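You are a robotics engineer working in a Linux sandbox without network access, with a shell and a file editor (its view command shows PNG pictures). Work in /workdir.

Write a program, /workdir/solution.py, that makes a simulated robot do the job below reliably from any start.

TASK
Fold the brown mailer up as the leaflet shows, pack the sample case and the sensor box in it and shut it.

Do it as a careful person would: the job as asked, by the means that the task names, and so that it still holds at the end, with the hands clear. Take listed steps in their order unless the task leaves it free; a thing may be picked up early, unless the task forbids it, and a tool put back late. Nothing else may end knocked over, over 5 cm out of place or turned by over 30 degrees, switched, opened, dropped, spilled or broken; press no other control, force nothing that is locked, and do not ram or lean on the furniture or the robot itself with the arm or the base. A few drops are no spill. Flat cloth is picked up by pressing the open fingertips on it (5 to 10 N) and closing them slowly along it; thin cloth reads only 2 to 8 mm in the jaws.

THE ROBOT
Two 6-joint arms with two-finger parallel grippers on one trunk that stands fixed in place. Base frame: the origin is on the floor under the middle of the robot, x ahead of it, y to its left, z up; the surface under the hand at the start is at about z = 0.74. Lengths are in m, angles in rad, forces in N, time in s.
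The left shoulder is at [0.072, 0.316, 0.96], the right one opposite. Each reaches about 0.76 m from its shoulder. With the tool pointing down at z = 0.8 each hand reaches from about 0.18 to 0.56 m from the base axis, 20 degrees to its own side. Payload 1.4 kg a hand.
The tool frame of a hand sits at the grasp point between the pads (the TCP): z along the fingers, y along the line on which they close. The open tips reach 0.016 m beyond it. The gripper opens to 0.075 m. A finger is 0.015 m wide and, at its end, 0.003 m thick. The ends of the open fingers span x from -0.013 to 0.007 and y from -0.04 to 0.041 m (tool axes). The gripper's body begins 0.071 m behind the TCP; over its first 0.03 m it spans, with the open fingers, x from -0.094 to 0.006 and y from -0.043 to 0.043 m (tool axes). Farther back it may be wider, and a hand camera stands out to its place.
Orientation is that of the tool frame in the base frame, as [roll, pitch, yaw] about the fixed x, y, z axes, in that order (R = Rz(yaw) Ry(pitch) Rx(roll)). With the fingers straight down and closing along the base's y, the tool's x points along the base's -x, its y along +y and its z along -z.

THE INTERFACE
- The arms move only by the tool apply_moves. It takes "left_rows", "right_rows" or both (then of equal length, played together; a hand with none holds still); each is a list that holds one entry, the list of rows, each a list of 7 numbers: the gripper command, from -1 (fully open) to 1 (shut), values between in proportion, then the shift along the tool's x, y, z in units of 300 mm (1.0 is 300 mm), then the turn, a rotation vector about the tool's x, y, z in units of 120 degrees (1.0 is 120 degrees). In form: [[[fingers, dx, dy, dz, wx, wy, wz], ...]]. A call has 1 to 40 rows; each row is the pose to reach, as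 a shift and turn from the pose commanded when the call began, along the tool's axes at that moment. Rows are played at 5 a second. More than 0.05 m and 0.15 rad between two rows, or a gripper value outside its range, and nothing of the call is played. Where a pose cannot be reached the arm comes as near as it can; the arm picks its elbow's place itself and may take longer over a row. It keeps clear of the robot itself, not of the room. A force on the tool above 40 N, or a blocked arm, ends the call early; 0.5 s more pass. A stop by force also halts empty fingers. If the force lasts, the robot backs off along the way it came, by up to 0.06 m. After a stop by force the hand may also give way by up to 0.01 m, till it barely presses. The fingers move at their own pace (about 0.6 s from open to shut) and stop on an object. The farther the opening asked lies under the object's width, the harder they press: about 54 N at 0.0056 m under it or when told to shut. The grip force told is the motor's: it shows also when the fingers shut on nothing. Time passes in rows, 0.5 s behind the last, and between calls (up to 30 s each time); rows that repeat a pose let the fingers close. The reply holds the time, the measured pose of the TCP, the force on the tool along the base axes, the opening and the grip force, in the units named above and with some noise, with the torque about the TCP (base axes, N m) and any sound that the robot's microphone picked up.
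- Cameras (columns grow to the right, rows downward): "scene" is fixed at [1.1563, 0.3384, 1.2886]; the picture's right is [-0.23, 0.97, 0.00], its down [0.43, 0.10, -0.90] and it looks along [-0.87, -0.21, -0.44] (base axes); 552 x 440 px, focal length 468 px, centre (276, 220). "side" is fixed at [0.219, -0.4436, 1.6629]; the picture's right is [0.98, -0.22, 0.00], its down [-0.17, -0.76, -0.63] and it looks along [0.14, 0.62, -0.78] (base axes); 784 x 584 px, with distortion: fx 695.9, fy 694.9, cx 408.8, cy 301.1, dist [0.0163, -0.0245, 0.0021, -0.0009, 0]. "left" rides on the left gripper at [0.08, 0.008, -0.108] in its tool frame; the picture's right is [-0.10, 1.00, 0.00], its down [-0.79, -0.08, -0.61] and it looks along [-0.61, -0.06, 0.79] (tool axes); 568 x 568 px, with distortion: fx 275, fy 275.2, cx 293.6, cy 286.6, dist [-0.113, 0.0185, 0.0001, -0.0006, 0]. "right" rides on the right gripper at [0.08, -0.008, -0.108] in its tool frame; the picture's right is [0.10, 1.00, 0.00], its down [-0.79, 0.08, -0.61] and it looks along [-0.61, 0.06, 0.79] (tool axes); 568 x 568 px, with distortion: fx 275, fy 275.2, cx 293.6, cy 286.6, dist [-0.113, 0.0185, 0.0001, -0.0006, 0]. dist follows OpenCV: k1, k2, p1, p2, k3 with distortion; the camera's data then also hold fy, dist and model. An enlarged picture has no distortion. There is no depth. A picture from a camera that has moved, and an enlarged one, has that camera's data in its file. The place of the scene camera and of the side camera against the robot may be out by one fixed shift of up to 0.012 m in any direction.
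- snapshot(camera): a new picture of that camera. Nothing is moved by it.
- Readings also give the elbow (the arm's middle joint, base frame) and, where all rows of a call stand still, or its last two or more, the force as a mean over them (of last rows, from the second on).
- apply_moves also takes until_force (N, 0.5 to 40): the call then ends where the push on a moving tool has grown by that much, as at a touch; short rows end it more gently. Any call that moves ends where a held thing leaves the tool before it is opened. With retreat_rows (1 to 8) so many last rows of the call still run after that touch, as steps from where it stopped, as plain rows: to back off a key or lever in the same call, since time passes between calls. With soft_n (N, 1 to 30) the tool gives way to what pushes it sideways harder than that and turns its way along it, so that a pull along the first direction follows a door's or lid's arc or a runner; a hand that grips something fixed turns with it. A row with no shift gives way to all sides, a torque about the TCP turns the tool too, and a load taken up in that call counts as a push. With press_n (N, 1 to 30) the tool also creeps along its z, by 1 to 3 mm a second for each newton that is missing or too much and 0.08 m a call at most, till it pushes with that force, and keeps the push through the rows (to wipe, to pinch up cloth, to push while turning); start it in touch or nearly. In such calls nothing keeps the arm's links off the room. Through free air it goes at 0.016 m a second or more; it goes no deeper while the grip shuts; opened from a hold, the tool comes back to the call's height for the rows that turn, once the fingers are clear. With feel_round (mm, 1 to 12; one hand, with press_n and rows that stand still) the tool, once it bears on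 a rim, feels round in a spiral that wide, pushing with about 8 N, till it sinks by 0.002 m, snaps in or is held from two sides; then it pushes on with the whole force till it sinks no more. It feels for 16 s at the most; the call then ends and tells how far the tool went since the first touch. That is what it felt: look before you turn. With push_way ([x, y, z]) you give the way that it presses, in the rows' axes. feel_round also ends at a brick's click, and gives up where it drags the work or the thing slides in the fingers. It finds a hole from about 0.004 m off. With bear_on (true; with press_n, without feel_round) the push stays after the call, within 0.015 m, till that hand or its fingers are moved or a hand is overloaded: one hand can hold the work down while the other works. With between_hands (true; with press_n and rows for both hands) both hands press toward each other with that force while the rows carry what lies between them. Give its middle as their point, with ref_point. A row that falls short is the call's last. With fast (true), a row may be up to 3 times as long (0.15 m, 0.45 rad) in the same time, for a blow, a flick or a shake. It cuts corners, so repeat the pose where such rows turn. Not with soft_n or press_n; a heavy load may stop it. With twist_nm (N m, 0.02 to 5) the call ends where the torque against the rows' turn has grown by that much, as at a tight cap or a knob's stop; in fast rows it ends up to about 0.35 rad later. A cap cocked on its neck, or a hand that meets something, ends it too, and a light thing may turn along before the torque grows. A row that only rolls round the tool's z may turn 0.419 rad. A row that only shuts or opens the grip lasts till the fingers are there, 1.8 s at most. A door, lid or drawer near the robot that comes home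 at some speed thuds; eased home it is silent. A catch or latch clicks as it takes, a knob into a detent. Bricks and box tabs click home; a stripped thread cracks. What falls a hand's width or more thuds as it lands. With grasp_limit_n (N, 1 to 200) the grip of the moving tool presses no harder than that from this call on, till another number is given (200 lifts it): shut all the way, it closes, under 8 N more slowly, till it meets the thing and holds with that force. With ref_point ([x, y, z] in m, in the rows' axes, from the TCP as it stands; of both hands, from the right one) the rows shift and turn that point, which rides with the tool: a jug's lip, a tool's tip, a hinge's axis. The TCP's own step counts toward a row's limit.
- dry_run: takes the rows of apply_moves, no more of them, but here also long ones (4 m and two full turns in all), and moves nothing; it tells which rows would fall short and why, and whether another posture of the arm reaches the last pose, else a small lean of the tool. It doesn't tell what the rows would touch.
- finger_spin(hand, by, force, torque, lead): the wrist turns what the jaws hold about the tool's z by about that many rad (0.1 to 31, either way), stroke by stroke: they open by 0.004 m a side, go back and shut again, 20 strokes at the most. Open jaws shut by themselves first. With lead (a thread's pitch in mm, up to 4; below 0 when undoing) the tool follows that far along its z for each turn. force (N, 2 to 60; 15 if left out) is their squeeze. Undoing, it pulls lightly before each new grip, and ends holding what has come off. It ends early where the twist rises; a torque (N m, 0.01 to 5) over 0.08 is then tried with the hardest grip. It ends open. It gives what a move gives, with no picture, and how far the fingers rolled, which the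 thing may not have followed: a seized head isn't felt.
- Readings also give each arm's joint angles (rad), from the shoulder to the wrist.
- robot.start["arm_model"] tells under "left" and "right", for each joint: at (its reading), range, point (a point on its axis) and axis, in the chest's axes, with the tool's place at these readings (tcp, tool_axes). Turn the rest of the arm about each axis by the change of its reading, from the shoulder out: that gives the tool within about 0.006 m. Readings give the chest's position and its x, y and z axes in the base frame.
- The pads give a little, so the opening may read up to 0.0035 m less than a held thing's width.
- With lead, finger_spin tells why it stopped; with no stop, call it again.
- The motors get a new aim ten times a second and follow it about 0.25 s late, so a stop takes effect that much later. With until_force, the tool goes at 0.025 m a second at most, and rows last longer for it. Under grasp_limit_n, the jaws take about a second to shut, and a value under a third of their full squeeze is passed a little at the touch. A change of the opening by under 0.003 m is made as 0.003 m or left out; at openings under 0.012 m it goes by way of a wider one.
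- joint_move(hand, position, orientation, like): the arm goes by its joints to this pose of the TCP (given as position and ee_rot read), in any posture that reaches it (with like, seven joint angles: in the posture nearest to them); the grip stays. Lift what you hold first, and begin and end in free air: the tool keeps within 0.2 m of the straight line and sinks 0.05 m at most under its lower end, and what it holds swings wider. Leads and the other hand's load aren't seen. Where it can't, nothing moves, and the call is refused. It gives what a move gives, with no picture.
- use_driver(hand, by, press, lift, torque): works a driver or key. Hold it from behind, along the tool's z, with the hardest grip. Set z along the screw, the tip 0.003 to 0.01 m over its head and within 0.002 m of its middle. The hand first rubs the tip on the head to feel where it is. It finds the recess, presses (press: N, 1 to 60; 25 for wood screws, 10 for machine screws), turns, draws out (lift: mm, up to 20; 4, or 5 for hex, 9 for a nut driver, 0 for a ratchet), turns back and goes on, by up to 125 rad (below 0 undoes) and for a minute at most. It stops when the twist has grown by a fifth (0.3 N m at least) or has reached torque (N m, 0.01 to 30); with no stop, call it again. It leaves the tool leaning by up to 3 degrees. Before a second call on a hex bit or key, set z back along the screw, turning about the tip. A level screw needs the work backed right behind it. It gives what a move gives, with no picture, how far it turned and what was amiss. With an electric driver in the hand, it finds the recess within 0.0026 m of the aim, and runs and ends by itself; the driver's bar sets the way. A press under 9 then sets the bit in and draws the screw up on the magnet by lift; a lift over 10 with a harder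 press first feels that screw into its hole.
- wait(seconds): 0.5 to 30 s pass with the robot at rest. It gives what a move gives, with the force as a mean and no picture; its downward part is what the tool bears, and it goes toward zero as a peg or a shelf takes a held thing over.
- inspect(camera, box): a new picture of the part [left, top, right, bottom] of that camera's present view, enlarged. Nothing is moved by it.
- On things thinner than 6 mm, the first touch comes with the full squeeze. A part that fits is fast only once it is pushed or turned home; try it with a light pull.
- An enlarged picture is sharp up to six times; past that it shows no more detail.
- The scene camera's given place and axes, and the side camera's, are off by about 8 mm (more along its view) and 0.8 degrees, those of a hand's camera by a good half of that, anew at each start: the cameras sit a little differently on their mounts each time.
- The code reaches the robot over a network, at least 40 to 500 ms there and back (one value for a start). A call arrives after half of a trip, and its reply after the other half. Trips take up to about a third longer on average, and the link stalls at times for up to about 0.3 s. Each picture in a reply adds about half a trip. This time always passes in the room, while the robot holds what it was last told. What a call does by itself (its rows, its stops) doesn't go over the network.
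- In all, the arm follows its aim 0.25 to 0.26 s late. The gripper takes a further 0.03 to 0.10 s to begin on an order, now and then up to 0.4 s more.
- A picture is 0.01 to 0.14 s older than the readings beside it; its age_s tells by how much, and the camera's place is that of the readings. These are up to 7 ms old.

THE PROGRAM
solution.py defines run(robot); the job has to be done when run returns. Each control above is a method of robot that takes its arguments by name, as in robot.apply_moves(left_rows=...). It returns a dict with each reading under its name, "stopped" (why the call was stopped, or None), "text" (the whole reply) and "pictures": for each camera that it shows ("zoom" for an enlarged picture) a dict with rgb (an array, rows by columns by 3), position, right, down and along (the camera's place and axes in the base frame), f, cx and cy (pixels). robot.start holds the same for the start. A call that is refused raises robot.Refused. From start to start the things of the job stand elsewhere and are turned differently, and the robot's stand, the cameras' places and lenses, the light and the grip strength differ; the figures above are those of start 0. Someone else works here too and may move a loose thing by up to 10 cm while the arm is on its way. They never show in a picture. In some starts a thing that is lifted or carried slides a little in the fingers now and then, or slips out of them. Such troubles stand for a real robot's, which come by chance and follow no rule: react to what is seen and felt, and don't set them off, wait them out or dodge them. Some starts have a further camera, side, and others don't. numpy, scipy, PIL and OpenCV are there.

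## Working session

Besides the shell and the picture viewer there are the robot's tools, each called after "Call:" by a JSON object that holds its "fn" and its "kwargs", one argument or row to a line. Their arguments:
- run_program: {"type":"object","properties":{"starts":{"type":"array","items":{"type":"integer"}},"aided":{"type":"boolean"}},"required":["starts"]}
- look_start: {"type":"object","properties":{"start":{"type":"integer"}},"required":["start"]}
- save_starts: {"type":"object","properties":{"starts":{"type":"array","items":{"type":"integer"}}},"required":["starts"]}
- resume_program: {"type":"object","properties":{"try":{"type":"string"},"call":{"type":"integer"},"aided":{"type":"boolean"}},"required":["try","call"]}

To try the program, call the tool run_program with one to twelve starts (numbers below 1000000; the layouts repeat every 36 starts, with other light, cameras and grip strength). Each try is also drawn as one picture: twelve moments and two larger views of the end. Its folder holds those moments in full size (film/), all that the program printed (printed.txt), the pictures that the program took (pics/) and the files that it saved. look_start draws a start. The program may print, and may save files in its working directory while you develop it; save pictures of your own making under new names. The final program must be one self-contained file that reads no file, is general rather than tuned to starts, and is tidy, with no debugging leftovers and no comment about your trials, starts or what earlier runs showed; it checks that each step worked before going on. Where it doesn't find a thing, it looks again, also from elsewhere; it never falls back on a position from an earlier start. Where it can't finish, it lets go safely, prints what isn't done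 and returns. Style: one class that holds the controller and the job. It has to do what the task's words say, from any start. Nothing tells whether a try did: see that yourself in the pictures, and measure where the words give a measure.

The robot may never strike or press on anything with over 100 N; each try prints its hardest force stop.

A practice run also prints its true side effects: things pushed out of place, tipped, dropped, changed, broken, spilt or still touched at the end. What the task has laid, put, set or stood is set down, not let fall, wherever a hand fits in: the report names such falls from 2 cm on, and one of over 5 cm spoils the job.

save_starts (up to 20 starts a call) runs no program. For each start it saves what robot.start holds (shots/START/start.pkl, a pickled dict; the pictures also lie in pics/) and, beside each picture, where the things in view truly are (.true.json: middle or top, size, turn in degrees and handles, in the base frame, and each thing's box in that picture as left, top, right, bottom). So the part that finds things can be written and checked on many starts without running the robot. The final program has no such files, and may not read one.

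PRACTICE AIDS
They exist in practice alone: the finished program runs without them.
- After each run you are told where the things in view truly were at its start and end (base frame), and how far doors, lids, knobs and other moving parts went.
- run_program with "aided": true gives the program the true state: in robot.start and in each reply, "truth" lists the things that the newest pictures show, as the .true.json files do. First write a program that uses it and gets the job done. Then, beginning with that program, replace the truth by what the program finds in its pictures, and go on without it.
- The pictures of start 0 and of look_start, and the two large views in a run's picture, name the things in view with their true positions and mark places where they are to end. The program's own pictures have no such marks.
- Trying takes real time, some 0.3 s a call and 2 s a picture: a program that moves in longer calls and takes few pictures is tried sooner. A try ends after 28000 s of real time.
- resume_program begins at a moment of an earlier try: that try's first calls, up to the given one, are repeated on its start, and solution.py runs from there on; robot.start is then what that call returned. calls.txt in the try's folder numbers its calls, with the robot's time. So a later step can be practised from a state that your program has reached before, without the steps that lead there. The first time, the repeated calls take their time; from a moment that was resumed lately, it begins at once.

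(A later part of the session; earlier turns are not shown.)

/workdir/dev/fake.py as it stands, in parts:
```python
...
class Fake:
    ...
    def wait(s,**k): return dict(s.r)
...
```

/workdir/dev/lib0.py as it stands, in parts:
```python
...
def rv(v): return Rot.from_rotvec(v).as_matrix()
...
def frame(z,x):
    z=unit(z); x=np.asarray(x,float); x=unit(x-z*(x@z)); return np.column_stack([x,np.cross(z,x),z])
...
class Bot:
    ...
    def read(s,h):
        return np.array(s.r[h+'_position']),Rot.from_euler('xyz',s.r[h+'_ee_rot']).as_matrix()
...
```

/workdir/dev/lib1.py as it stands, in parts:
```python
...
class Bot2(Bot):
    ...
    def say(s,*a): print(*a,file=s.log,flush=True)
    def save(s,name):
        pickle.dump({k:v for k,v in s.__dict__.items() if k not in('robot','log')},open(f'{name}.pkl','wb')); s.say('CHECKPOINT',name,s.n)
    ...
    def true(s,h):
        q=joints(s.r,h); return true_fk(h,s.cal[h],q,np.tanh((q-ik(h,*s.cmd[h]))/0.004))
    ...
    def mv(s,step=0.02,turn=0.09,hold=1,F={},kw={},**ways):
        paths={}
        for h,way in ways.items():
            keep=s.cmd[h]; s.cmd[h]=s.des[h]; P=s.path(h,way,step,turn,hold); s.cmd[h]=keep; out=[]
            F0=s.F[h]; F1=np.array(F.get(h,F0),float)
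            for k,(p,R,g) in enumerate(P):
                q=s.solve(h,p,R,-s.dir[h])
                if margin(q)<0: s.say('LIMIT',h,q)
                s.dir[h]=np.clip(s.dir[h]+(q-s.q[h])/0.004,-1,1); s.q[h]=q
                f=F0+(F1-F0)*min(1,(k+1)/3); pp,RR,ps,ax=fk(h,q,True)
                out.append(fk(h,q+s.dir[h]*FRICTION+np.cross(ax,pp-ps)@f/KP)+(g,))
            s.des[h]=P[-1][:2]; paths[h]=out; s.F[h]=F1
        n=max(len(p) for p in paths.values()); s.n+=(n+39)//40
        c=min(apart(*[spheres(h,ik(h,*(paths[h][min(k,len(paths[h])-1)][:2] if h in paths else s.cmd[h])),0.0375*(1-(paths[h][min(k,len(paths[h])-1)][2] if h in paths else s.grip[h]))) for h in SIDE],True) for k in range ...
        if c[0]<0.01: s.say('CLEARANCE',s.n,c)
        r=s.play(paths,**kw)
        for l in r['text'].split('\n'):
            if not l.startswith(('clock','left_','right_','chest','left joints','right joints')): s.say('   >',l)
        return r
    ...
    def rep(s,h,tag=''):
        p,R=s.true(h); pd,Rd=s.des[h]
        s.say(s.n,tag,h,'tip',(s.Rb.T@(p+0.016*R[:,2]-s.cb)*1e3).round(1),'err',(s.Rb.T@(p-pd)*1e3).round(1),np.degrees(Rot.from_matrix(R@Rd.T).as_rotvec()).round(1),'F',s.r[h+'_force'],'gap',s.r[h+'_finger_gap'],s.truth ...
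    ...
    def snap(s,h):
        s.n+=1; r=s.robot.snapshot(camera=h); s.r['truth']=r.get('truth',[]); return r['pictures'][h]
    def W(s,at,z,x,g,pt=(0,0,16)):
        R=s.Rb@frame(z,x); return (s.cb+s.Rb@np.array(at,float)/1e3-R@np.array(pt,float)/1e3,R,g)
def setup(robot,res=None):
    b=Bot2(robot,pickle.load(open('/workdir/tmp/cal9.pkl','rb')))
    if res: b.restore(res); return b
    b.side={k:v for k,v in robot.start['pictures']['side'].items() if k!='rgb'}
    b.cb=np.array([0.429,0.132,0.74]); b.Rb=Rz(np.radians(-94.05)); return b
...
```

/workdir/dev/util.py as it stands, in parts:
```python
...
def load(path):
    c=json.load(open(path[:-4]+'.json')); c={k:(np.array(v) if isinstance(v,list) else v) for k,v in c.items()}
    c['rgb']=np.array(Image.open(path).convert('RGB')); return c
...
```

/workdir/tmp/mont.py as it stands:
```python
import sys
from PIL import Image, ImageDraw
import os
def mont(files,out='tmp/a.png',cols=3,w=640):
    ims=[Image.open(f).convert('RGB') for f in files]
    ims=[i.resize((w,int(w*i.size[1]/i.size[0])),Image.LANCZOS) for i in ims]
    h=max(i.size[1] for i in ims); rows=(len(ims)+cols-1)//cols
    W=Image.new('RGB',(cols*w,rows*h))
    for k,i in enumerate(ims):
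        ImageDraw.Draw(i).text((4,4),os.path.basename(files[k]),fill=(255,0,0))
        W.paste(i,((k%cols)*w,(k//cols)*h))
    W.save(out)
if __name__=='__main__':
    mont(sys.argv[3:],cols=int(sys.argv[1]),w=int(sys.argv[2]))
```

```bash
cd /workdir; cat dev/col0.py dev/flat0.py dev/util.py dev/fake.py dev/mk.sh tmp/last.sh dev/e3.py dev/e4.py; ls shots/9 shots/9/pics start0 start0/pics pics
```

```text
def line(a,b,n): return list(np.linspace(a,b,n))
# spheres in tool frame (mm): x,y,z,r
BODY=np.array(line([-44,0,-100,29],[-44,0,-180,30],5)+[[x,y,-76,15] for x in(-84,-58,-32,-7) for y in(-30,-10,10,30)]+[[-86,0,-98,16]]+line([0,0,-124,6],[64,0,-124,6],5)+[[84,0,-122,18]])/1e3
FINGER=np.array([[0,1.5,13,3.5],[-4,2,4,5],[-1,4,-10,7],[-18,4,-10,7],[-3,7,-28,9],[-20,7,-28,9],[-37,7,-28,9],[-6,12,-53,13],[-30,12,-53,13],[-55,12,-53,13],[-84,12,-60,13]])/1e3
def spheres(h,q,gap):
    p,R,ps,ax=fk(h,q,True)
    F=FINGER+[0,gap/2,0,0]; T=np.vstack([BODY,F,F*[1,-1,1,1]]); hand=np.c_[p+T[:,:3]@R.T,T[:,3]]
    f=rv(ax[1]*np.arctan2(0.06,0.245))@unit(ps[3]-ps[2]); up=np.cross(f,ax[1]); d=unit(ps[4]-ps[3]); o=np.cross(d,ax[1])
    A=line(np.r_[ps[1],0.04],np.r_[ps[2],0.035],7)+[np.r_[ps[2]+s*0.018*ax[1],0.04] for s in(1,-1)]+[np.r_[ps[2]+0.055*up+0.04*f,0.042]]+line(np.r_[ps[2]+0.06*up+0.08*f,0.03],np.r_[ps[3]-0.04*f,0.03],5)+[np.r_[ps[3]+s*0.008*ax[1],0.037] for s in(1,-1)]+[np.r_[ps[3]+0.02*d+0.05*o,0.03],np.r_[ps[4]+0.055*o,0.034],np.r_[ps[4]+0.08*o,0.034]]
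    return np.vstack([A,hand])
def apart(A,B,arg=False):
    D=np.linalg.norm(A[:,None,:3]-B[None,:,:3],axis=2)-A[:,3:]-B[:,3]
    return (D.min(),)+np.unravel_index(D.argmin(),D.shape) if arg else D.min()
# flat outline, right half, mm
HALF=[(0,-119.5),(5,-121),(8.7,-124.8),(10,-130),(105,-130),(105,-127.5),(141.5,-126),(167,-112),(167,-73.5),(163,-69.5),None,
      (167,-67.3),(173.2,-67.3),None,(175,-63.3),(242,-60.3),(242,-48),None,(242,-21),(242,21),None,(242,48),(242,60.3),(175,63.3),None,
      (163,69.5),(167,73.5),(167,112),(141.5,126),(107,127.5),None,(108,135),(117,139.5),(135,160),(152.5,188),(152.5,234.5),(99,253),None,(92.3,264),(92.3,299),(90.5,308),(86,314.5),(80,318),(72,319.5),(0,319.5)]
def outline(step=4.):
    P=[];T=[]
    for s in(1,-1):
        for a,b in zip(HALF[:-1],HALF[1:]):
            if a is None or b is None: continue
            a=np.array(a)*[s,1.];b=np.array(b)*[s,1.];L=np.linalg.norm(b-a); n=max(1,int(L/step)); t=(b-a)/L
            for k in range(n): P.append(a+(b-a)*(k+.5)/n); T.append([t[1]*s,-t[0]*s])
    P=np.array(P)/1000;T=np.array(T)
    return np.c_[P,np.full(len(P),0.003)],np.c_[T,np.zeros(len(P))]
def cproj(c,Rc,pc,P):
    q=(P-pc)@Rc; z=np.maximum(q[...,2],1e-3); x=q[...,0]/z; y=q[...,1]/z
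    if 'dist' in c:
        k1,k2,p1,p2,k3=c['dist']; r2=np.minimum(x*x+y*y,4); s=1+r2*(k1+r2*(k2+r2*k3))
        x,y=x*s+2*p1*x*y+p2*(r2+2*x*x),y*s+p1*(r2+2*y*y)+2*p2*x*y
    return np.stack([c['f']*x+c['cx'],c.get('fy',c['f'])*y+c['cy']],-1)
def pnp(c,Rc,pc,mask):
    P,N=outline(); g=cv2.GaussianBlur(c['rgb'][...,0].astype('f4')*1.0-c['rgb'][...,2]*0.5,(0,0),0.7)
    for rad in (30,20,12,8,5,3,3,3):
        uv=cproj(c,Rc,pc,P); t=cproj(c,Rc,pc,P+1e-4*np.cross([0,0,1],N))-uv; t/=np.linalg.norm(t,axis=1)[:,None]+1e-12
        n=np.c_[t[:,1],-t[:,0]]; n*=np.sign(((cproj(c,Rc,pc,P+1e-4*N)-uv)*n).sum(1))[:,None]
        s=np.arange(-rad-1,rad+1.1,0.5); X=(uv[:,None]+n[:,None]*s[None,:,None]).astype('f4')
        v=cv2.remap(g,X[...,0],X[...,1],cv2.INTER_LINEAR); m=cv2.remap(mask,X[...,0],X[...,1],cv2.INTER_NEAREST)
        d=(v[:,:-4]-v[:,4:])*(m[:,:-4]>0)*(m[:,4:]>0); k=np.clip(d.argmax(1),1,d.shape[1]-2); i=np.arange(len(k))
        a,b,cc=d[i,k-1],d[i,k],d[i,k+1]; off=s[k+2]+0.25*np.clip((a-cc)/(a-2*b+cc-1e-9),-1,1)
        ok=(b>15)&(a>0)&(cc>0)&(m[:,len(s)//2]>0)&((P-pc)@Rc[:,2]>0.02)
        tgt=(uv*n).sum(1)+off
        for it in range(4):
            f=lambda x:(cproj(c,rv(x[:3])@Rc,pc+x[3:],P[ok])*n[ok]).sum(1)-tgt[ok]
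            r=f(np.zeros(6)); J=np.array([(f(np.eye(6)[j]*1e-5)-r)/1e-5 for j in range(6)]).T
            w=1/(1+(r/(rad/5))**2); H=J.T@(J*w[:,None])+np.diag([100]*3+[1e3]*3); x=-np.linalg.solve(H,J.T@(w*r)); Rc=rv(x[:3])@Rc; pc=pc+x[3:]
    return Rc,pc,ok,r,np.sqrt(np.diag(np.linalg.inv(H)))
import numpy as np, cv2, json, glob
from PIL import Image
def load(path):
    c=json.load(open(path[:-4]+'.json')); c={k:(np.array(v) if isinstance(v,list) else v) for k,v in c.items()}
    c['rgb']=np.array(Image.open(path).convert('RGB')); return c
def proj(c,P):
    R=np.array([c['right'],c['down'],c['along']]); q=(np.asarray(P)-c['position'])@R.T
    x=q[...,0]/q[...,2]; y=q[...,1]/q[...,2]
    if 'dist' in c:
        k1,k2,p1,p2,k3=c['dist']; r2=x*x+y*y; s=1+r2*(k1+r2*(k2+r2*k3))
        x,y=x*s+2*p1*x*y+p2*(r2+2*x*x),y*s+p1*(r2+2*y*y)+2*p2*x*y
    return np.stack([c['f']*x+c['cx'],c.get('fy',c['f'])*y+c['cy']],-1)
import sys,os,pickle
src=open('/workdir/solution.py').read(); exec(src)
class Fake:
    def __init__(s,n):
        s.start=pickle.load(open(f'/workdir/shots/{n}/start.pkl','rb')); s.r=dict(s.start); s.r['text']=''
        s.pose={h:(np.array(s.r[h+'_position']),Rot.from_euler('xyz',s.r[h+'_ee_rot']).as_matrix()) for h in SIDE}
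    def apply_moves(s,**k):
        for h in SIDE:
            if h+'_rows' in k:
                w=k[h+'_rows'][0][-1]; p,R=s.pose[h]; p=p+R@np.array(w[1:4])*0.3; R=R@rv(np.array(w[4:])*np.radians(120)); s.pose[h]=(p,R)
                s.r[h+'_position']=list(p); s.r[h+'_ee_rot']=list(Rot.from_matrix(R).as_euler('xyz')); s.r[h+'_joint angles']=list(np.insert(ik(h,p,R),2,0)); s.r[h+'_finger_gap']=0.0375*(1-w[0])
        return dict(s.r)
    def inspect(s,**k): return {'pictures':{'zoom':None}}
    def snapshot(s,camera): return {'pictures':{camera:None}}
    def wait(s,**k): return dict(s.r)
os.makedirs('/workdir/tmp/fake',exist_ok=True); os.chdir('/workdir/tmp/fake')
f=Fake(9)
_setup=setup
def setup(robot,res=None):
    b=_setup(robot,res); f.pose=dict(b.cmd); f.r=dict(b.r); f.r['text']=''; return b
run(f)
print(''.join(l for l in open('log.txt') if l.startswith(('LIMIT','CLEAR')))[:1500] or 'ok')
cat dev/lib0.py dev/kin0.py dev/lib1.py dev/col0.py dev/$1.py > solution.py; python3 dev/fake.py
R=$(ls -d runs/* | sort | tail -1); echo $R; sed "s/box .* tilt 0//" $R/log.txt; python3 tmp/mont.py ${1:-4} ${2:-480} $(ls $R/pics/*.png | grep -v /000_ | tail -${3:-12})
def run(robot):
    b=setup(robot); W=b.W
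    dn=[0,0,-1]; L=[-20,0]; xl=[0,-1,0]; xr=[0,-1,0]
    b.mv(left=[W(L+[150],dn,xl,1),W(L+[20],dn,xl,1)],right=[W([230,0,150],dn,xr,-1)],step=0.03)
    b.mv(left=[W(L+[2],dn,xl,1)],step=0.006)
    b.mv(left=[(None,)],F={'left':[0,0,-18]},hold=3);b.rep('left'); b.save('c1')
    for tilt,f in((5,4),(5,7),(20,7)):
        t=np.radians(tilt); z=[-np.sin(t),0,-np.cos(t)]
        R=frame(z,xr); sy=np.sign(R[0,1]); pt=(0,37.5*sy,16)
        b.say('---',tilt,f)
        b.mv(right=[W([250,0,15],z,xr,-1,pt)],F={'right':[0,0,0]})
        b.mv(right=[W([250,0,-4],z,xr,-1,pt),W([242,0,-4],z,xr,-1,pt)],step=0.003); b.rep('right')
        b.mv(right=[(None,)],F={'right':b.Rb@[-f,0,-2]},hold=3); b.rep('right');tipzoom(b,'right',pt); b.snap('right')
        for k,hh in enumerate((-2,0,2,4,6,10,16)):
            b.mv(right=[W([242,0,hh],z,xr,-1,pt)],step=0.002,F={'right':b.Rb@[-f,0,0]}); b.rep('right',hh)
            if k in(2,5): tipzoom(b,'right',pt); b.snap('right')
def run(robot):
    b=setup(robot); rng=np.random.default_rng(int(robot.start['left_position'][0]*1e4)); out=[]
    b.go(left=[([0.36,0.33,0.88],DOWN,1)],right=[([0.36,-0.33,0.88],DOWN,1)])
    while len(out)<350:
        P={};c=np.array([rng.uniform(0.3,0.5),rng.uniform(-0.08,0.08),0.82])
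        for h in SIDE:
            for i in range(1000):
                p=c+[rng.normal()*0.06,SIDE[h]*rng.uniform(0,0.14),rng.uniform(-0.04,0.08)]
                R=rv(np.r_[rng.normal(size=2)*0.4,0])@Rz(rng.uniform(-2.4,1.0)*SIDE[h])@DOWN
                if margin(ik(h,p,R))>0.1 and margin(ik(h,p+[0,0.12*SIDE[h],0],R))>0.1: break
            P[h]=(p,R)
        d=[apart(*[spheres(h,ik(h,P[h][0]+[0,k*SIDE[h],0],P[h][1]),0) for h in SIDE],True) for k in(0,0.01,0.03,0.06)]
        if not -0.015<d[0][0]<0.04 or not(d[0][0]<d[1][0]<d[2][0]<d[3][0]): continue
        r=dry(b,**{h:[(P[h][0]+[0,0.12*SIDE[h],0],P[h][1],1),P[h]+(1,)] for h in SIDE})
        out.append((P,d[0],r['text']))
    pickle.dump(out,open('dry.pkl','wb'))
pics:

shots/9:
pics
start.pkl

shots/9/pics:
000_left.json
000_left.png
000_left.true.json
000_right.json
000_right.png
000_right.true.json
000_scene.json
000_scene.png
000_scene.true.json
000_side.json
000_side.png
000_side.true.json

start0:
pics

start0/pics:
000_left.json
000_left.png
000_right.json
000_right.png
000_scene.json
000_scene.png
000_side.json
000_side.png
```

View /workdir/start0/pics/000_side.png

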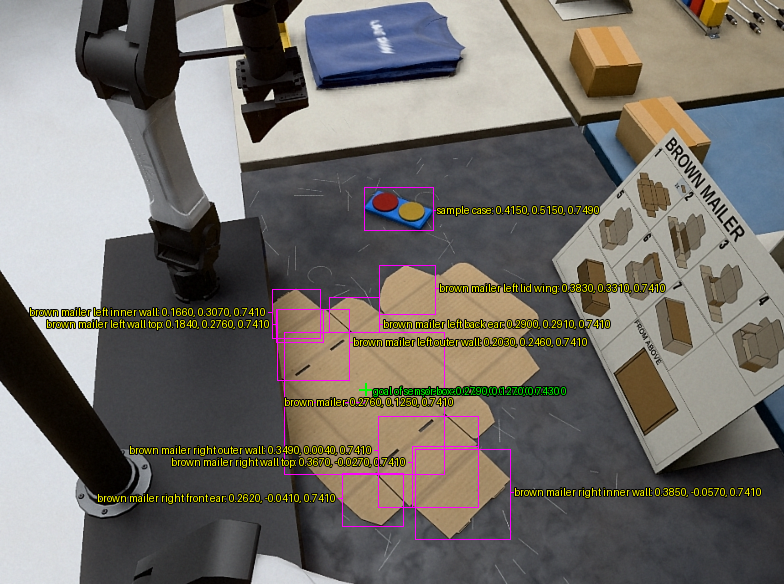

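```bash
cd /workdir; python3 -c "
import json
for c in ['side']:
    t=json.load(open(f'shots/9/pics/000_{c}.true.json'))
    for x in (t if isinstance(t,list) else t.values()): print(x)
" | cut -c1-700; ls runs/003_start0 runs/003_start0/pics | head -40; cat runs/011_start9/printed.txt | head -20; cat runs/011_start9/calls.txt | head
```

```text
0.0
[{'name': 'brown mailer', 'centre': [0.429, 0.132, 0.741], 'size': [0.216, 0.133, 0.003], 'yaw': -94.0, 'tilt': 0, 'foot_top_z': [0.74, 0.743], 'box': [322, 316, 434, 451]}, {'name': 'sample case', 'centre': [0.54, 0.487, 0.749], 'size': [0.12, 0.056, 0.019], 'yaw': -173.0, 'tilt': 0, 'foot_top_z': [0.74, 0.759], 'box': [354, 182, 426, 225]}, {'name': 'brown mailer inside', 'top': [0.433, 0.132, 0.743], 'size': [0.172, 0.106], 'yaw': -94.0}, {'name': 'sensor box', 'centre': [0.63, -0.147, 0.75], 'size': [0.1, 0.045, 0.02], 'yaw': -137.0, 'tilt': 0, 'foot_top_z': [0.74, 0.76], 'box': [539, 475, 604, 560]}, {'name': 'brown mailer left inner wall', 'centre': [0.444, 0.344, 0.741], 'handles': [[
runs/003_start0:
calls.txt
film
film.png
pics
printed.txt
solution.py

runs/003_start0/pics:
000_left.json
000_left.png
000_right.json
000_right.png
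000_scene.json
000_scene.png
000_side.json
000_side.png
001_zoom.json
001_zoom.png
002_zoom.json
002_zoom.png
003_zoom.json
003_zoom.png
004_zoom.json
004_zoom.png
005_zoom.json
005_zoom.png
006_zoom.json
006_zoom.png
1 5.1 s apply_moves
2 6.8 s apply_moves
3 8.3 s apply_moves
4 10.5 s apply_moves
5 13.4 s apply_moves
6 14.9 s apply_moves
7 15.0 s inspect
8 15.3 s snapshot
9 16.8 s apply_moves
10 18.0 s apply_moves
```

```bash
cd /workdir; python3 -c "
import json
t=json.load(open(f'shots/9/pics/000_side.true.json'))
print(t.keys() if isinstance(t,dict) else type(t))
for v in t.values():
    if isinstance(v,list):
        for x in v: print(x)
" | cut -c1-600; python3 tmp/mont.py 3 600 runs/003_start0/pics/00[1-6]_zoom.png
```

```text
dict_keys(['time_s', 'things'])
{'name': 'brown mailer', 'centre': [0.429, 0.132, 0.741], 'size': [0.216, 0.133, 0.003], 'yaw': -94.0, 'tilt': 0, 'foot_top_z': [0.74, 0.743], 'box': [322, 316, 434, 451]}
{'name': 'sample case', 'centre': [0.54, 0.487, 0.749], 'size': [0.12, 0.056, 0.019], 'yaw': -173.0, 'tilt': 0, 'foot_top_z': [0.74, 0.759], 'box': [354, 182, 426, 225]}
{'name': 'brown mailer inside', 'top': [0.433, 0.132, 0.743], 'size': [0.172, 0.106], 'yaw': -94.0}
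{'name': 'sensor box', 'centre': [0.63, -0.147, 0.75], 'size': [0.1, 0.045, 0.02], 'yaw': -137.0, 'tilt': 0, 'foot_top_z': [0.74, 0.76], 'box': [539, 475, 604, 560]}
{'name': 'brown mailer left inner wall', 'centre': [0.444, 0.344, 0.741], 'handles': [[0.446, 0.368, 0.741]], 'moves': 'turns', 'axis': [1.0, -0.07, 0.0], 'pivot': [0.442, 0.312, 0.741], 'now': 0.0, 'shut_open': [90.0, 0.0], 'box': [317, 255, 395, 294]}
{'name': 'brown mailer left front ear', 'centre': [0.341, 0.274, 0.741], 'handles': [[0.347, 0.298, 0.741]], 'moves': 'turns', 'axis': [1.0, -0.07, 0.0], 'pivot': [0.337, 0.244, 0.741], 'now': -0.0, 'shut_open': [90.0, 0.0], 'box': [283, 301, 321, 336]}
{'name': 'brown mailer left wall top', 'centre': [0.441, 0.309, 0.741], 'moves': 'turns', 'axis': [1.0, -0.07, 0.0], 'pivot': [0.441, 0.305, 0.741], 'now': 0.0, 'shut_open': [90.0, 0.0], 'box': [320, 283, 396, 297]}
{'name': 'brown mailer right inner wall', 'centre': [0.414, -0.079, 0.741], 'handles': [[0.412, -0.103, 0.741]], 'moves': 'turns', 'axis': [-1.0, 0.07, 0.0], 'pivot': [0.416, -0.047, 0.741], 'now': 0.0, 'shut_open': [90.0, 0.0], 'box': [350, 480, 450, 543]}
{'name': 'brown mailer left outer wall', 'centre': [0.439, 0.273, 0.741], 'moves': 'turns', 'axis': [1.0, -0.07, 0.0], 'pivot': [0.437, 0.24, 0.741], 'now': 0.0, 'shut_open': [90.0, 0.0], 'box': [317, 285, 405, 329]}
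{'name': 'brown mailer right wall top', 'centre': [0.417, -0.044, 0.741], 'moves': 'turns', 'axis': [-1.0, 0.07, 0.0], 'pivot': [0.417, -0.04, 0.741], 'now': 0.0, 'shut_open': [90.0, 0.0], 'box': [349, 476, 441, 497]}
```

View /workdir/tmp/a.png

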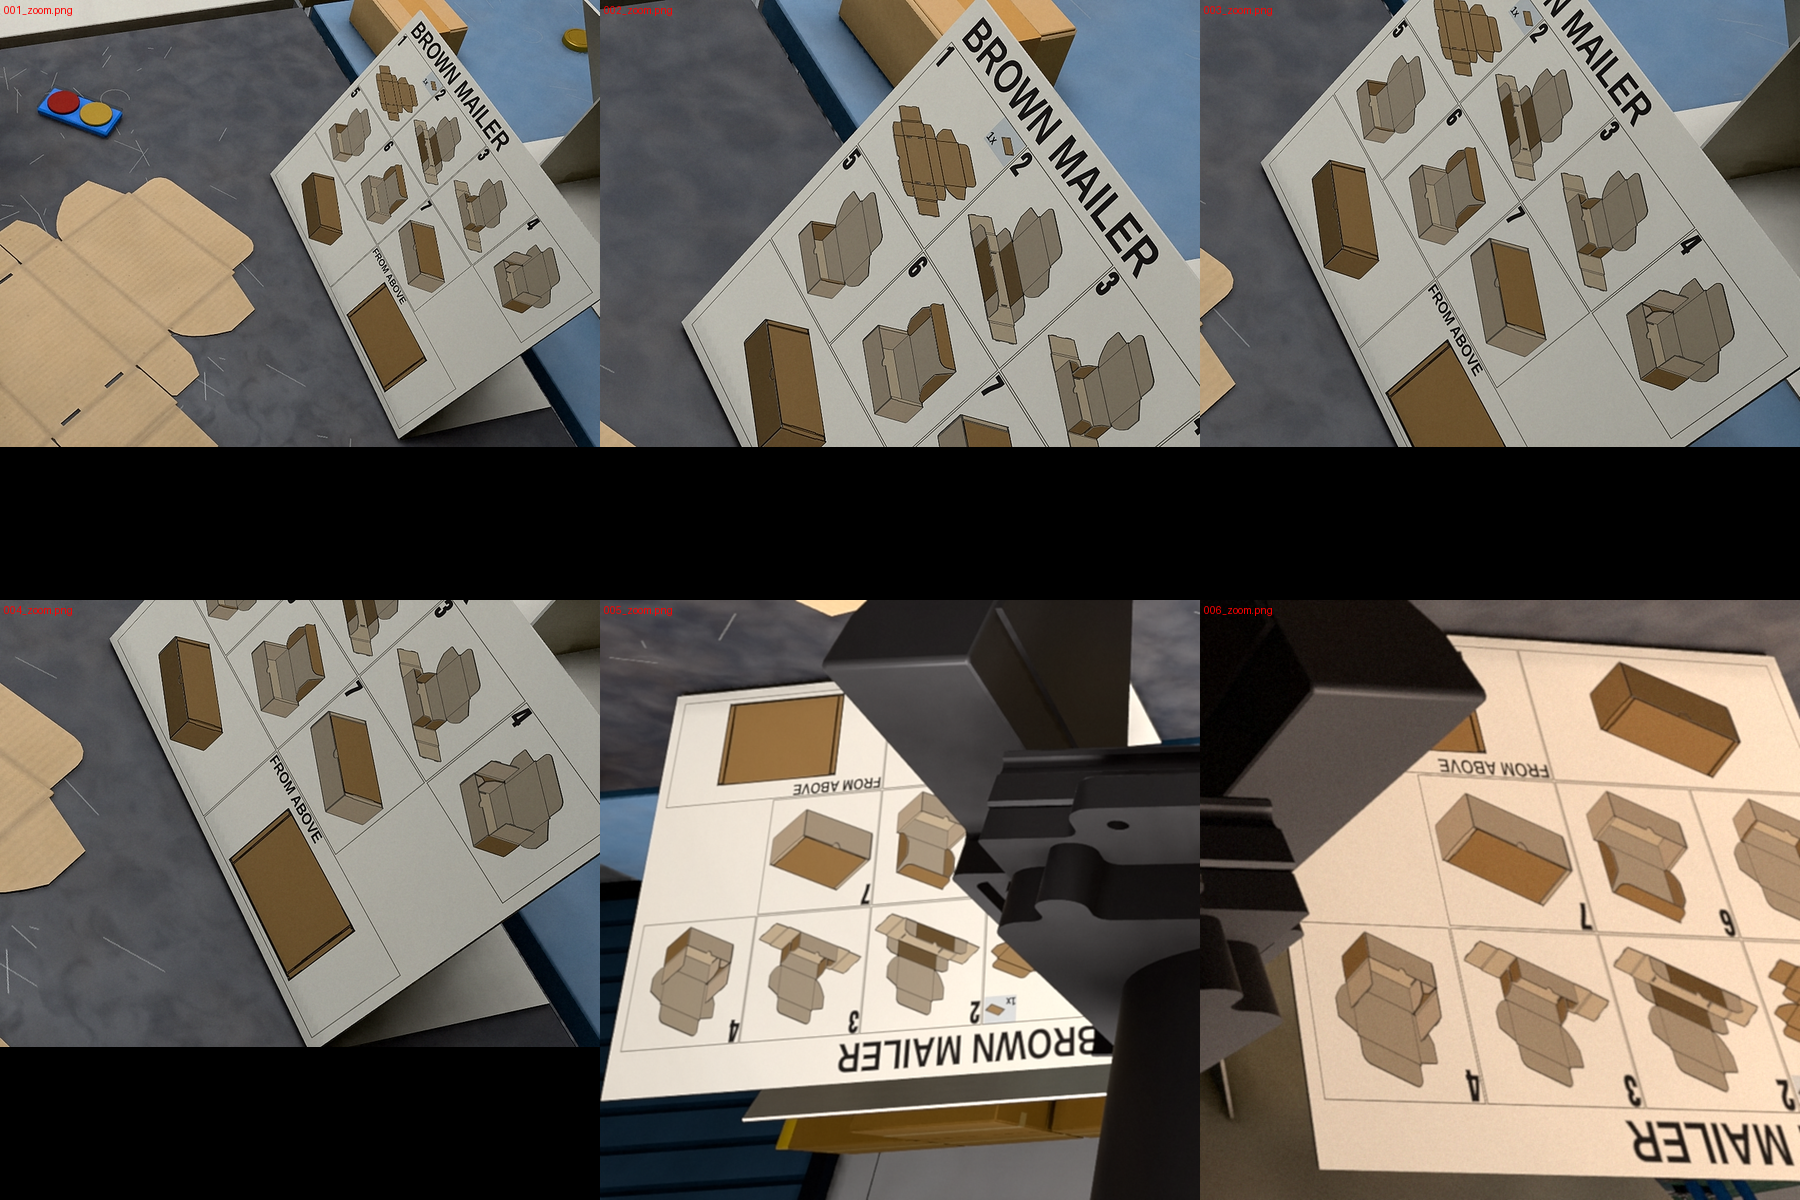

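```bash
cd /workdir; cat > dev/e5.py <<'E'
def run(robot):
    b=setup(robot,'/workdir/runs/011_start9/c1.pkl'); W=b.W
    xr=[0,-1,0]; t=np.radians(20); z=[-np.sin(t),0,-np.cos(t)]
    R=frame(z,xr); sy=np.sign(R[0,1]); pt=(0,37.5*sy,16); Y=-93
    def arc(a,r): a=np.radians(a); return [105+r*np.cos(a),Y,r*np.sin(a)-4]
    b.mv(right=[W([177,Y,15],z,xr,-1,pt)],F={'right':[0,0,0]})
    b.mv(right=[W([177,Y,-4],z,xr,-1,pt),W([167,Y,-4],z,xr,-1,pt)],step=0.003); b.rep('right')
    b.mv(right=[(None,)],F={'right':b.Rb@[-5,0,-2]},hold=3); b.snap('right'); b.rep('right')
    for a in(5,10,20,30,40,50,60):
        b.mv(right=[W(arc(a,62),z,xr,-1,pt)],step=0.003,F={'right':b.Rb@[-4*np.cos(np.radians(a)),0,-2*np.sin(np.radians(a))]}); b.rep('right',a)
    b.snap('right')
    b.mv(right=[W([170,Y,40],z,xr,-1,pt)],F={'right':[0,0,0]},step=0.01); b.rep('right','rel'); b.snap('right')
    b.save('c2')
    for A in(90,120,150):
        b.mv(right=[W([175,Y,8],z,xr,-1,pt)]+[W(arc(a,45),z,xr,-1,pt) for a in range(20,A+1,10)],step=0.006); b.rep('right',A);b.snap('right')
        b.mv(right=[W(arc(A,75),z,xr,-1,pt),W(arc(90,90),z,xr,-1,pt),W([175,Y,70],z,xr,-1,pt)],step=0.015); b.rep('right','rel')
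        b.r=robot.wait(seconds=5); b.n+=1; b.rep('right','5s'); b.snap('right')
E
sh dev/mk.sh e5
```

```text
CLEARANCE 23 (np.float64(-0.001669538651915034), np.int64(14), np.int64(19))
CLEARANCE 25 (np.float64(-0.015574743105770818), np.int64(13), np.int64(19))
CLEARANCE 29 (np.float64(-0.017521064310747188), np.int64(14), np.int64(19))
CLEARANCE 31 (np.float64(-0.03544536714850992), np.int64(13), np.int64(19))
```

```bash
cd /workdir; python3 - <<'E'
s=open('dev/e5.py').read()
s=s.replace("    b.mv(right=[W([177,Y,15]","    dn=[0,0,-1]; b.mv(left=[W([-20,0,20],dn,xr,1),W([-80,0,20],dn,xr,1)],F={'left':[0,0,0]}); b.mv(left=[W([-80,0,2],dn,xr,1)],step=0.006); b.mv(left=[(None,)],F={'left':[0,0,-18]},hold=3)\n    b.mv(right=[W([177,Y,15]",1)
open('dev/e5.py','w').write(s)
E
sh dev/mk.sh e5
```

```text
ok
```

Call:
{"fn": "resume_program", "kwargs": {
  "try": "011_start9",
  "call": 3,
  "aided": true
}}

```text
start 9: the program crashed; ended at 8 s after 1 calls; force stops 0; side effects: mailer is still touched; picture: runs/012_start9/film.png
truly, at the start (base frame, m): brown mailer middle [0.429, 0.132, 0.741], turned -94.0 degrees; sample case middle [0.54, 0.487, 0.749], turned -173.0 degrees; brown mailer inside top [0.433, 0.132, 0.743], turned -94.0 degrees; sensor box middle [0.63, -0.147, 0.75], turned -137.0 degrees; brown mailer left inner wall middle [0.444, 0.344, 0.741], turned to 0.0 degrees (shut 90.0, open 0.0); brown mailer left front ear middle [0.341, 0.274, 0.741], turned to -0.0 degrees (shut 90.0, open 0.0); brown mailer left wall top middle [0.441, 0.309, 0.741], turned to 0.0 degrees (shut 90.0, open 0.0); brown mailer right inner wall middle [0.414, -0.079, 0.741], turned to 0.0 degrees (shut 90.0, open 0.0); brown mailer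 left outer wall middle [0.439, 0.273, 0.741], turned to 0.0 degrees (shut 90.0, open 0.0); brown mailer right wall top middle [0.417, -0.044, 0.741], turned to 0.0 degrees (shut 90.0, open 0.0)
truly, at the end (base frame, m): brown mailer middle [0.429, 0.132, 0.741], turned -94.0 degrees; sample case middle [0.54, 0.487, 0.749], turned -173.0 degrees; brown mailer inside top [0.433, 0.132, 0.743], turned -94.0 degrees; sensor box middle [0.63, -0.147, 0.75], turned -137.0 degrees; brown mailer front wall middle [0.331, 0.139, 0.741], turned to 0.0 degrees (shut 90.0, open 0.0); brown mailer back wall middle [0.528, 0.125, 0.741], turned to 0.0 degrees (shut 90.0, open 0.0); brown mailer left outer wall middle [0.439, 0.273, 0.741], turned to 0.0 degrees (shut 90.0, open 0.0); brown mailer left back ear middle [0.536, 0.26, 0.741], turned to 0.0 degrees (shut 90.0, open 0.0); brown mailer left front ear middle [0.341, 0.274, 0.741], turned to 0.0 degrees (shut 90.0, open 0.0); brown mailer right outer wall middle [0.419, -0.008, 0.741], turned to 0.0 degrees (shut 90.0, open 0.0); brown mailer left wall top middle [0.441, 0.309, 0.741], turned to 0.0 degrees (shut 90.0, open 0.0); brown mailer right inner wall middle [0.414, -0.079, 0.741], turned to 0.0 degrees (shut 90.0, open 0.0); brown mailer right wall top middle [0.417, -0.044, 0.741], turned to 0.0 degrees (shut 90.0, open 0.0); brown mailer right back ear middle [0.517, -0.009, 0.741], turned to 0.0 degrees (shut 90.0, open 0.0); brown mailer right front ear middle [0.322, 0.005, 0.741], turned to 0.0 degrees (shut 90.0, open 0.0); brown mailer left inner wall middle [0.444, 0.344, 0.741], turned to 0.0 degrees (shut 90.0, open 0.0)
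truly, parts that move: brown mailer left inner wall turns from 90 (shut) to 0 (open) degrees: 0 at the start, 0 to 0 on the way, 0 at the end; brown mailer left front ear turns from 90 (shut) to 0 (open) degrees: -0 at the start, -0 to -0 on the way, 0 at the end; brown mailer left wall top turns from 90 (shut) to 0 (open) degrees: 0 at the start, 0 to 0 on the way, 0 at the end; brown mailer right inner wall turns from 90 (shut) to 0 (open) degrees: 0 at the start, 0 to 0 on the way, 0 at the end; brown mailer left outer wall turns from 90 (shut) to 0 (open) degrees: 0 at the start, 0 to 0 on the way, 0 at the end; brown mailer right wall top turns from 90 (shut) to 0 (open) degrees: 0 at the start, 0 to 0 on the way, 0 at the end; brown mailer front wall turns from 90 (shut) to 0 (open) degrees: 0 at the start, 0 to 0 on the way, 0 at the end; brown mailer back wall turns from 90 (shut) to 0 (open) degrees: -0 at the start, -0 to -0 on the way, 0 at the end
Traceback (most recent call last):
  File "solution.py", line 176, in run
    dn=[0,0,-1]; b.mv(left=[W([-20,0,20],dn,xr,1),W([-80,0,20],dn,xr,1)],F={'left':[0,0,0]}); b.mv(left=[W([-80,0,2],dn,xr,1)],step=0.006); b.mv(left=[(None,)],F={'left':[0,0,-18]},hold=3)
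                 ~~~~^^^^^^^^^^^^^^^^^^^^^^^^^^^^^^^^^^^^^^^^^^^^^^^^^^^^^^^^^^^^^^^^^^^^^^^
  File "solution.py", line 126, in mv
    r=s.play(paths,**kw)
  File "solution.py", line 29, in play
    s.r=s.robot.apply_moves(**args,**kw)
        ~~~~~~~~~~~~~~~~~~~^^^^^^^^^^^^^
Refused: row 1 steps farther than a row can; nothing moved
```

```bash
cd /workdir; sh tmp/last.sh 3 500 9
```

```text
runs/012_start9ls: cannot access 'runs/012_start9/pics/*.png': No such file or directory
Traceback (most recent call last):
  File "/workdir/tmp/mont.py", line 14, in <module>
    mont(sys.argv[3:],cols=int(sys.argv[1]),w=int(sys.argv[2]))
    ~~~~^^^^^^^^^^^^^^^^^^^^^^^^^^^^^^^^^^^^^^^^^^^^^^^^^^^^^^^
  File "/workdir/tmp/mont.py", line 7, in mont
    h=max(i.size[1] for i in ims); rows=(len(ims)+cols-1)//cols
ValueError: max() iterable argument is empty
```

```bash
cd /workdir; python3 - <<'E'
s=open('dev/lib1.py').read()
s=s.replace("""        n=max(len(p) for p in paths.values()); s.n+=(n+39)//40
""","""        n=max(len(p) for p in paths.values()); paths={h:[s.cmd[h]+(s.grip[h],)]+P+[P[-1]]*(n-len(P)) for h,P in paths.items()}; fine={h:[] for h in paths}
        for k in range(n):
            D={h:(P[k+1][0]-P[k][0],Rot.from_matrix(P[k][1].T@P[k+1][1]).as_rotvec()) for h,P in paths.items()}
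            m=int(max(max(np.linalg.norm(a)/0.048,np.linalg.norm(w)/0.145) for a,w in D.values()))+1
            for h,P in paths.items(): fine[h]+=[(P[k][0]+D[h][0]*j/m,P[k][1]@rv(D[h][1]*j/m),P[k+1][2]) for j in range(1,m+1)]
        paths=fine; n=max(len(p) for p in paths.values()); s.n+=(n+39)//40
""")
open('dev/lib1.py','w').write(s)
E
sh dev/mk.sh e5
```

```text
ok
```

Call:
{"fn": "resume_program", "kwargs": {
  "try": "011_start9",
  "call": 3,
  "aided": true
}}

```text
start 9: the program ran to its end; ended at 86 s after 33 calls; force stops 0; side effects: mailer is still touched; picture: runs/013_start9/film.png
truly, at the start (base frame, m): brown mailer middle [0.429, 0.132, 0.741], turned -94.0 degrees; sample case middle [0.54, 0.487, 0.749], turned -173.0 degrees; brown mailer inside top [0.433, 0.132, 0.743], turned -94.0 degrees; sensor box middle [0.63, -0.147, 0.75], turned -137.0 degrees; brown mailer left inner wall middle [0.444, 0.344, 0.741], turned to 0.0 degrees (shut 90.0, open 0.0); brown mailer left front ear middle [0.341, 0.274, 0.741], turned to -0.0 degrees (shut 90.0, open 0.0); brown mailer left wall top middle [0.441, 0.309, 0.741], turned to 0.0 degrees (shut 90.0, open 0.0); brown mailer right inner wall middle [0.414, -0.079, 0.741], turned to 0.0 degrees (shut 90.0, open 0.0); brown mailer left outer wall middle [0.439, 0.273, 0.741], turned to 0.0 degrees (shut 90.0, open 0.0); brown mailer right wall top middle [0.417, -0.044, 0.741], turned to 0.0 degrees (shut 90.0, open 0.0)
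truly, at the end (base frame, m): brown mailer middle [0.429, 0.133, 0.741], turned -94.0 degrees; sample case middle [0.54, 0.487, 0.749], turned -173.0 degrees; brown mailer inside top [0.433, 0.133, 0.743], turned -94.0 degrees; sensor box middle [0.63, -0.147, 0.75], turned -137.0 degrees; brown mailer left outer wall middle [0.439, 0.274, 0.741], turned to 0.0 degrees (shut 90.0, open 0.0); brown mailer left wall top middle [0.442, 0.31, 0.741], turned to -0.0 degrees (shut 90.0, open 0.0); brown mailer right front ear middle [0.322, 0.006, 0.742], turned to 0.0 degrees (shut 90.0, open 0.0); brown mailer left front ear middle [0.341, 0.275, 0.741], turned to 0.0 degrees (shut 90.0, open 0.0); brown mailer left back ear middle [0.536, 0.261, 0.742], turned to 0.0 degrees (shut 90.0, open 0.0); brown mailer front wall middle [0.33, 0.14, 0.741], turned to 0.0 degrees (shut 90.0, open 0.0); brown mailer left inner wall middle [0.444, 0.345, 0.741], turned to -0.0 degrees (shut 90.0, open 0.0); brown mailer back wall middle [0.528, 0.126, 0.741], turned to 0.0 degrees (shut 90.0, open 0.0); brown mailer right outer wall middle [0.419, -0.008, 0.741], turned to -0.0 degrees (shut 90.0, open 0.0); brown mailer right wall top middle [0.416, -0.043, 0.741], turned to 0.0 degrees (shut 90.0, open 0.0); brown mailer right inner wall middle [0.414, -0.079, 0.741], turned to 0.0 degrees (shut 90.0, open 0.0); brown mailer left lid wing middle [0.635, 0.24, 0.742], turned to 0.0 degrees (shut 90.0, open 0.0)
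truly, parts that move: brown mailer left inner wall turns from 90 (shut) to 0 (open) degrees: 0 at the start, 0 to 0 on the way, -0 at the end; brown mailer left front ear turns from 90 (shut) to 0 (open) degrees: -0 at the start, -0 to -0 on the way, 0 at the end; brown mailer left wall top turns from 90 (shut) to 0 (open) degrees: 0 at the start, 0 to 0 on the way, -0 at the end; brown mailer right inner wall turns from 90 (shut) to 0 (open) degrees: 0 at the start, 0 to 0 on the way, 0 at the end; brown mailer left outer wall turns from 90 (shut) to 0 (open) degrees: 0 at the start, 0 to 0 on the way, 0 at the end; brown mailer right wall top turns from 90 (shut) to 0 (open) degrees: 0 at the start, 0 to 0 on the way, 0 at the end; brown mailer front wall turns from 90 (shut) to 0 (open) degrees: 0 at the start, 0 to 0 on the way, 0 at the end; brown mailer back wall turns from 90 (shut) to 0 (open) degrees: -0 at the start, -0 to -0 on the way, 0 at the end
```

```bash
cd /workdir; sh tmp/last.sh 3 500 9
```

```text
runs/013_start9
8  right tip [140.5 -94.5   8.6] err [ 8.2 -1.3 -0.1] [-1.7  0.9 -0.3] F [-4.9, -6.8, 4.0] gap 0.0749  
10  right tip [128.6 -92.2   9.2] err [-3.2  0.7  0.4] [-0.1 -0.2 -0.4] F [-4.7, -7.4, 3.8] gap 0.0749  
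11 5 right tip [128.6 -92.2  12.5] err [-3.   0.7 -1.8] [-0.1 -0.2 -0.3] F [-0.2, -4.0, -4.1] gap 0.0749  rfe=2
12 10 right tip [128.  -92.1  17.3] err [-2.8  0.8 -2.3] [ 0.1 -0.3 -0.3] F [-0.4, -3.6, -4.7] gap 0.0749  rfe=6
13 20 right tip [116.8 -87.8  34. ] err [-10.7   4.9   3.8] [ 1.9 -1.3 -0.5] F [0.8, -0.2, -2.5] gap 0.0749  
14 30 right tip [109.6 -84.9  42.7] err [-13.1   7.6   2.6] [ 2.6 -2.  -0.1] F [0.1, -0.1, -3.6] gap 0.0749  
15 40 right tip [105.6 -87.5  50.1] err [-11.    5.1   1.2] [ 2.3 -1.3 -0.1] F [-0.5, -2.1, -3.9] gap 0.0749  
16 50 right tip [101.1 -89.2  56.6] err [-8.1  3.6  0.1] [ 1.8 -1.   0. ] F [-2.3, -1.9, -2.8] gap 0.0749  
17 60 right tip [ 95.5 -91.   60.6] err [-5.   1.9 -2. ] [ 1.  -0.4 -0.3] F [-6.3, -6.2, 1.3] gap 0.0749  
19 rel right tip [137.1 -95.1  50.1] err [ 2.2 -2.  -2.7] [-0.4  0.5 -0.1] F [5.4, 4.9, -1.7] gap 0.0749  
CHECKPOINT c2 20
21 90 right tip [ 71.7 -92.3  52.8] err [ 1.9  0.7 -1. ] [-0.2  0.2 -0.2] F [-7.0, -6.6, 0.5] gap 0.0749  
23 rel right tip [141.2 -94.7  80.5] err [ 1.3 -1.6 -2.2] [-0.6  0.3 -0. ] F [5.2, 5.1, -1.2] gap 0.0749  
24 5s right tip [140.8 -94.6  81. ] err [ 0.9 -1.5 -1.8] [-0.4  0.1  0.2] F [5.3, 4.7, -0.4] gap 0.0749  
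26 120 right tip [ 48.8 -91.5  47.4] err [ 1.5  1.3 -0.3] [-0.3 -0.2 -0.4] F [-5.6, -6.5, 0.9] gap 0.0749  
28 rel right tip [141.7 -95.4  80.8] err [ 1.8 -2.2 -2. ] [-0.5  0.8  0. ] F [4.9, 5.0, -0.5] gap 0.0749  
29 5s right tip [141.  -94.5  81.6] err [ 1.1 -1.4 -1.2] [-0.3  0.4  0.2] F [4.8, 5.0, -1.7] gap 0.0749  
32 150 right tip [ 31.8 -91.5  30.8] err [ 0.9  1.5 -0.5] [-0.3  0.1 -0.4] F [-3.5, -6.0, 1.8] gap 0.0749  
34 rel right tip [143.2 -94.9  80.9] err [ 3.3 -1.7 -1.8] [-0.6  0.6 -0. ] F [5.6, 5.2, -0.7] gap 0.0749  
35 5s right tip [142.2 -94.2  81.4] err [ 2.4 -1.2 -1.4] [-0.3  0.3  0.1] F [4.4, 3.8, -1.0] gap 0.0749  
```

```bash
cd /workdir; cat > dev/e5.py <<'E'
def run(robot):
    b=setup(robot,'/workdir/runs/011_start9/c1.pkl'); W=b.W
    xr=[0,-1,0]; dn=[0,0,-1]; Y=-93
    b.mv(left=[W([-20,0,20],dn,xr,1),W([-80,0,20],dn,xr,1)],F={'left':[0,0,0]}); b.mv(left=[W([-80,0,2],dn,xr,1)],step=0.006); b.mv(left=[(None,)],F={'left':[0,0,-18]},hold=3)
    sy=np.sign(frame(dn,xr)[0,1]); pt=(0,37.5*sy,16)
    def P(a,r,t,dz=0): a,t=np.radians([a,t]); return W([105+r*np.cos(a),Y,r*np.sin(a)-4+dz],[-np.sin(t),0,-np.cos(t)],xr,-1,pt)
    b.mv(right=[P(0,74,5,25)]); b.save('c2'); b.snap('right')
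    for t0,A,k,f,st in((4,15,1,6,0.008),(4,25,1,6,0.008),(4,25,0,6,0.008),(4,40,0.7,6,0.008)):
        b.say('---',t0,A,k,f,st)
        b.mv(right=[P(0,74,t0,15)]); b.mv(right=[P(0,72,t0),P(0,62,t0)],step=0.003)
        b.mv(right=[(None,)],F={'right':b.Rb@[-f,0,-2]},hold=3); b.rep('right')
        a=np.radians(A)
        b.mv(right=[P(a,62,t0-k*a) for a in np.linspace(0,A,4)[1:]],step=st,turn=0.14,F={'right':b.Rb@[-f*np.cos(a/2),0,-f*np.sin(a/2)]}); b.rep('right',A)
        b.mv(right=[P(A,80,t0-k*A)],F={'right':[0,0,0]}); b.rep('right','rel')
    b.snap('right')
E
sh dev/mk.sh e5
```

```text
CLEARANCE 17 (np.float64(0.006403212999270887), np.int64(16), np.int64(19))
LIMIT right [0.9097 1.3638 0.4909 1.6258 1.8006 0.9223]
LIMIT right [0.9097 1.3638 0.4909 1.6258 1.8006 0.9223]
CLEARANCE 27 (np.float64(0.0012240726629133489), np.int64(16), np.int64(19))
CLEARANCE 28 (np.float64(-0.001339047937978878), np.int64(16), np.int64(19))
```

Call:
{"fn": "resume_program", "kwargs": {
  "try": "011_start9",
  "call": 3,
  "aided": true
}}

```text
start 9: the program ran to its end; ended at 51 s after 26 calls; force stops 0; side effects: mailer is still touched; picture: runs/014_start9/film.png
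truly, at the start (base frame, m): brown mailer middle [0.429, 0.132, 0.741], turned -94.0 degrees; sample case middle [0.54, 0.487, 0.749], turned -173.0 degrees; brown mailer inside top [0.433, 0.132, 0.743], turned -94.0 degrees; sensor box middle [0.63, -0.147, 0.75], turned -137.0 degrees; brown mailer left inner wall middle [0.444, 0.344, 0.741], turned to 0.0 degrees (shut 90.0, open 0.0); brown mailer left front ear middle [0.341, 0.274, 0.741], turned to -0.0 degrees (shut 90.0, open 0.0); brown mailer left wall top middle [0.441, 0.309, 0.741], turned to 0.0 degrees (shut 90.0, open 0.0); brown mailer right inner wall middle [0.414, -0.079, 0.741], turned to 0.0 degrees (shut 90.0, open 0.0); brown mailer left outer wall middle [0.439, 0.273, 0.741], turned to 0.0 degrees (shut 90.0, open 0.0); brown mailer right wall top middle [0.417, -0.044, 0.741], turned to 0.0 degrees (shut 90.0, open 0.0)
truly, at the end (base frame, m): brown mailer middle [0.429, 0.133, 0.741], turned -94.0 degrees; sample case middle [0.54, 0.487, 0.749], turned -173.0 degrees; brown mailer inside top [0.433, 0.133, 0.743], turned -94.0 degrees; sensor box middle [0.63, -0.147, 0.75], turned -137.0 degrees; brown mailer right front ear middle [0.322, 0.008, 0.753], turned to 22.9 degrees (shut 90.0, open 0.0); brown mailer left outer wall middle [0.439, 0.274, 0.742], turned to 0.0 degrees (shut 90.0, open 0.0); brown mailer left wall top middle [0.442, 0.309, 0.742], turned to -0.0 degrees (shut 90.0, open 0.0); brown mailer right outer wall middle [0.419, -0.008, 0.742], turned to 0.0 degrees (shut 90.0, open 0.0); brown mailer left back ear middle [0.536, 0.26, 0.741], turned to 0.0 degrees (shut 90.0, open 0.0); brown mailer left front ear middle [0.341, 0.275, 0.742], turned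 to 0.0 degrees (shut 90.0, open 0.0); brown mailer right wall top middle [0.416, -0.043, 0.742], turned to -0.0 degrees (shut 90.0, open 0.0); brown mailer front wall middle [0.33, 0.14, 0.742], turned to 0.0 degrees (shut 90.0, open 0.0); brown mailer back wall middle [0.528, 0.126, 0.741], turned to 0.0 degrees (shut 90.0, open 0.0); brown mailer left inner wall middle [0.444, 0.345, 0.742], turned to -0.0 degrees (shut 90.0, open 0.0); brown mailer right inner wall middle [0.414, -0.079, 0.742], turned to -0.0 degrees (shut 90.0, open 0.0); brown mailer right back ear middle [0.517, -0.009, 0.742], turned to 0.0 degrees (shut 90.0, open 0.0)
truly, parts that move: brown mailer left inner wall turns from 90 (shut) to 0 (open) degrees: 0 at the start, 0 to 0 on the way, -0 at the end; brown mailer left front ear turns from 90 (shut) to 0 (open) degrees: -0 at the start, -0 to -0 on the way, 0 at the end; brown mailer left wall top turns from 90 (shut) to 0 (open) degrees: 0 at the start, 0 to 0 on the way, -0 at the end; brown mailer right inner wall turns from 90 (shut) to 0 (open) degrees: 0 at the start, 0 to 0 on the way, -0 at the end; brown mailer left outer wall turns from 90 (shut) to 0 (open) degrees: 0 at the start, 0 to 0 on the way, 0 at the end; brown mailer right wall top turns from 90 (shut) to 0 (open) degrees: 0 at the start, 0 to 0 on the way, -0 at the end; brown mailer front wall turns from 90 (shut) to 0 (open) degrees: 0 at the start, 0 to 0 on the way, 0 at the end; brown mailer back wall turns from 90 (shut) to 0 (open) degrees: -0 at the start, -0 to -0 on the way, 0 at the end
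```

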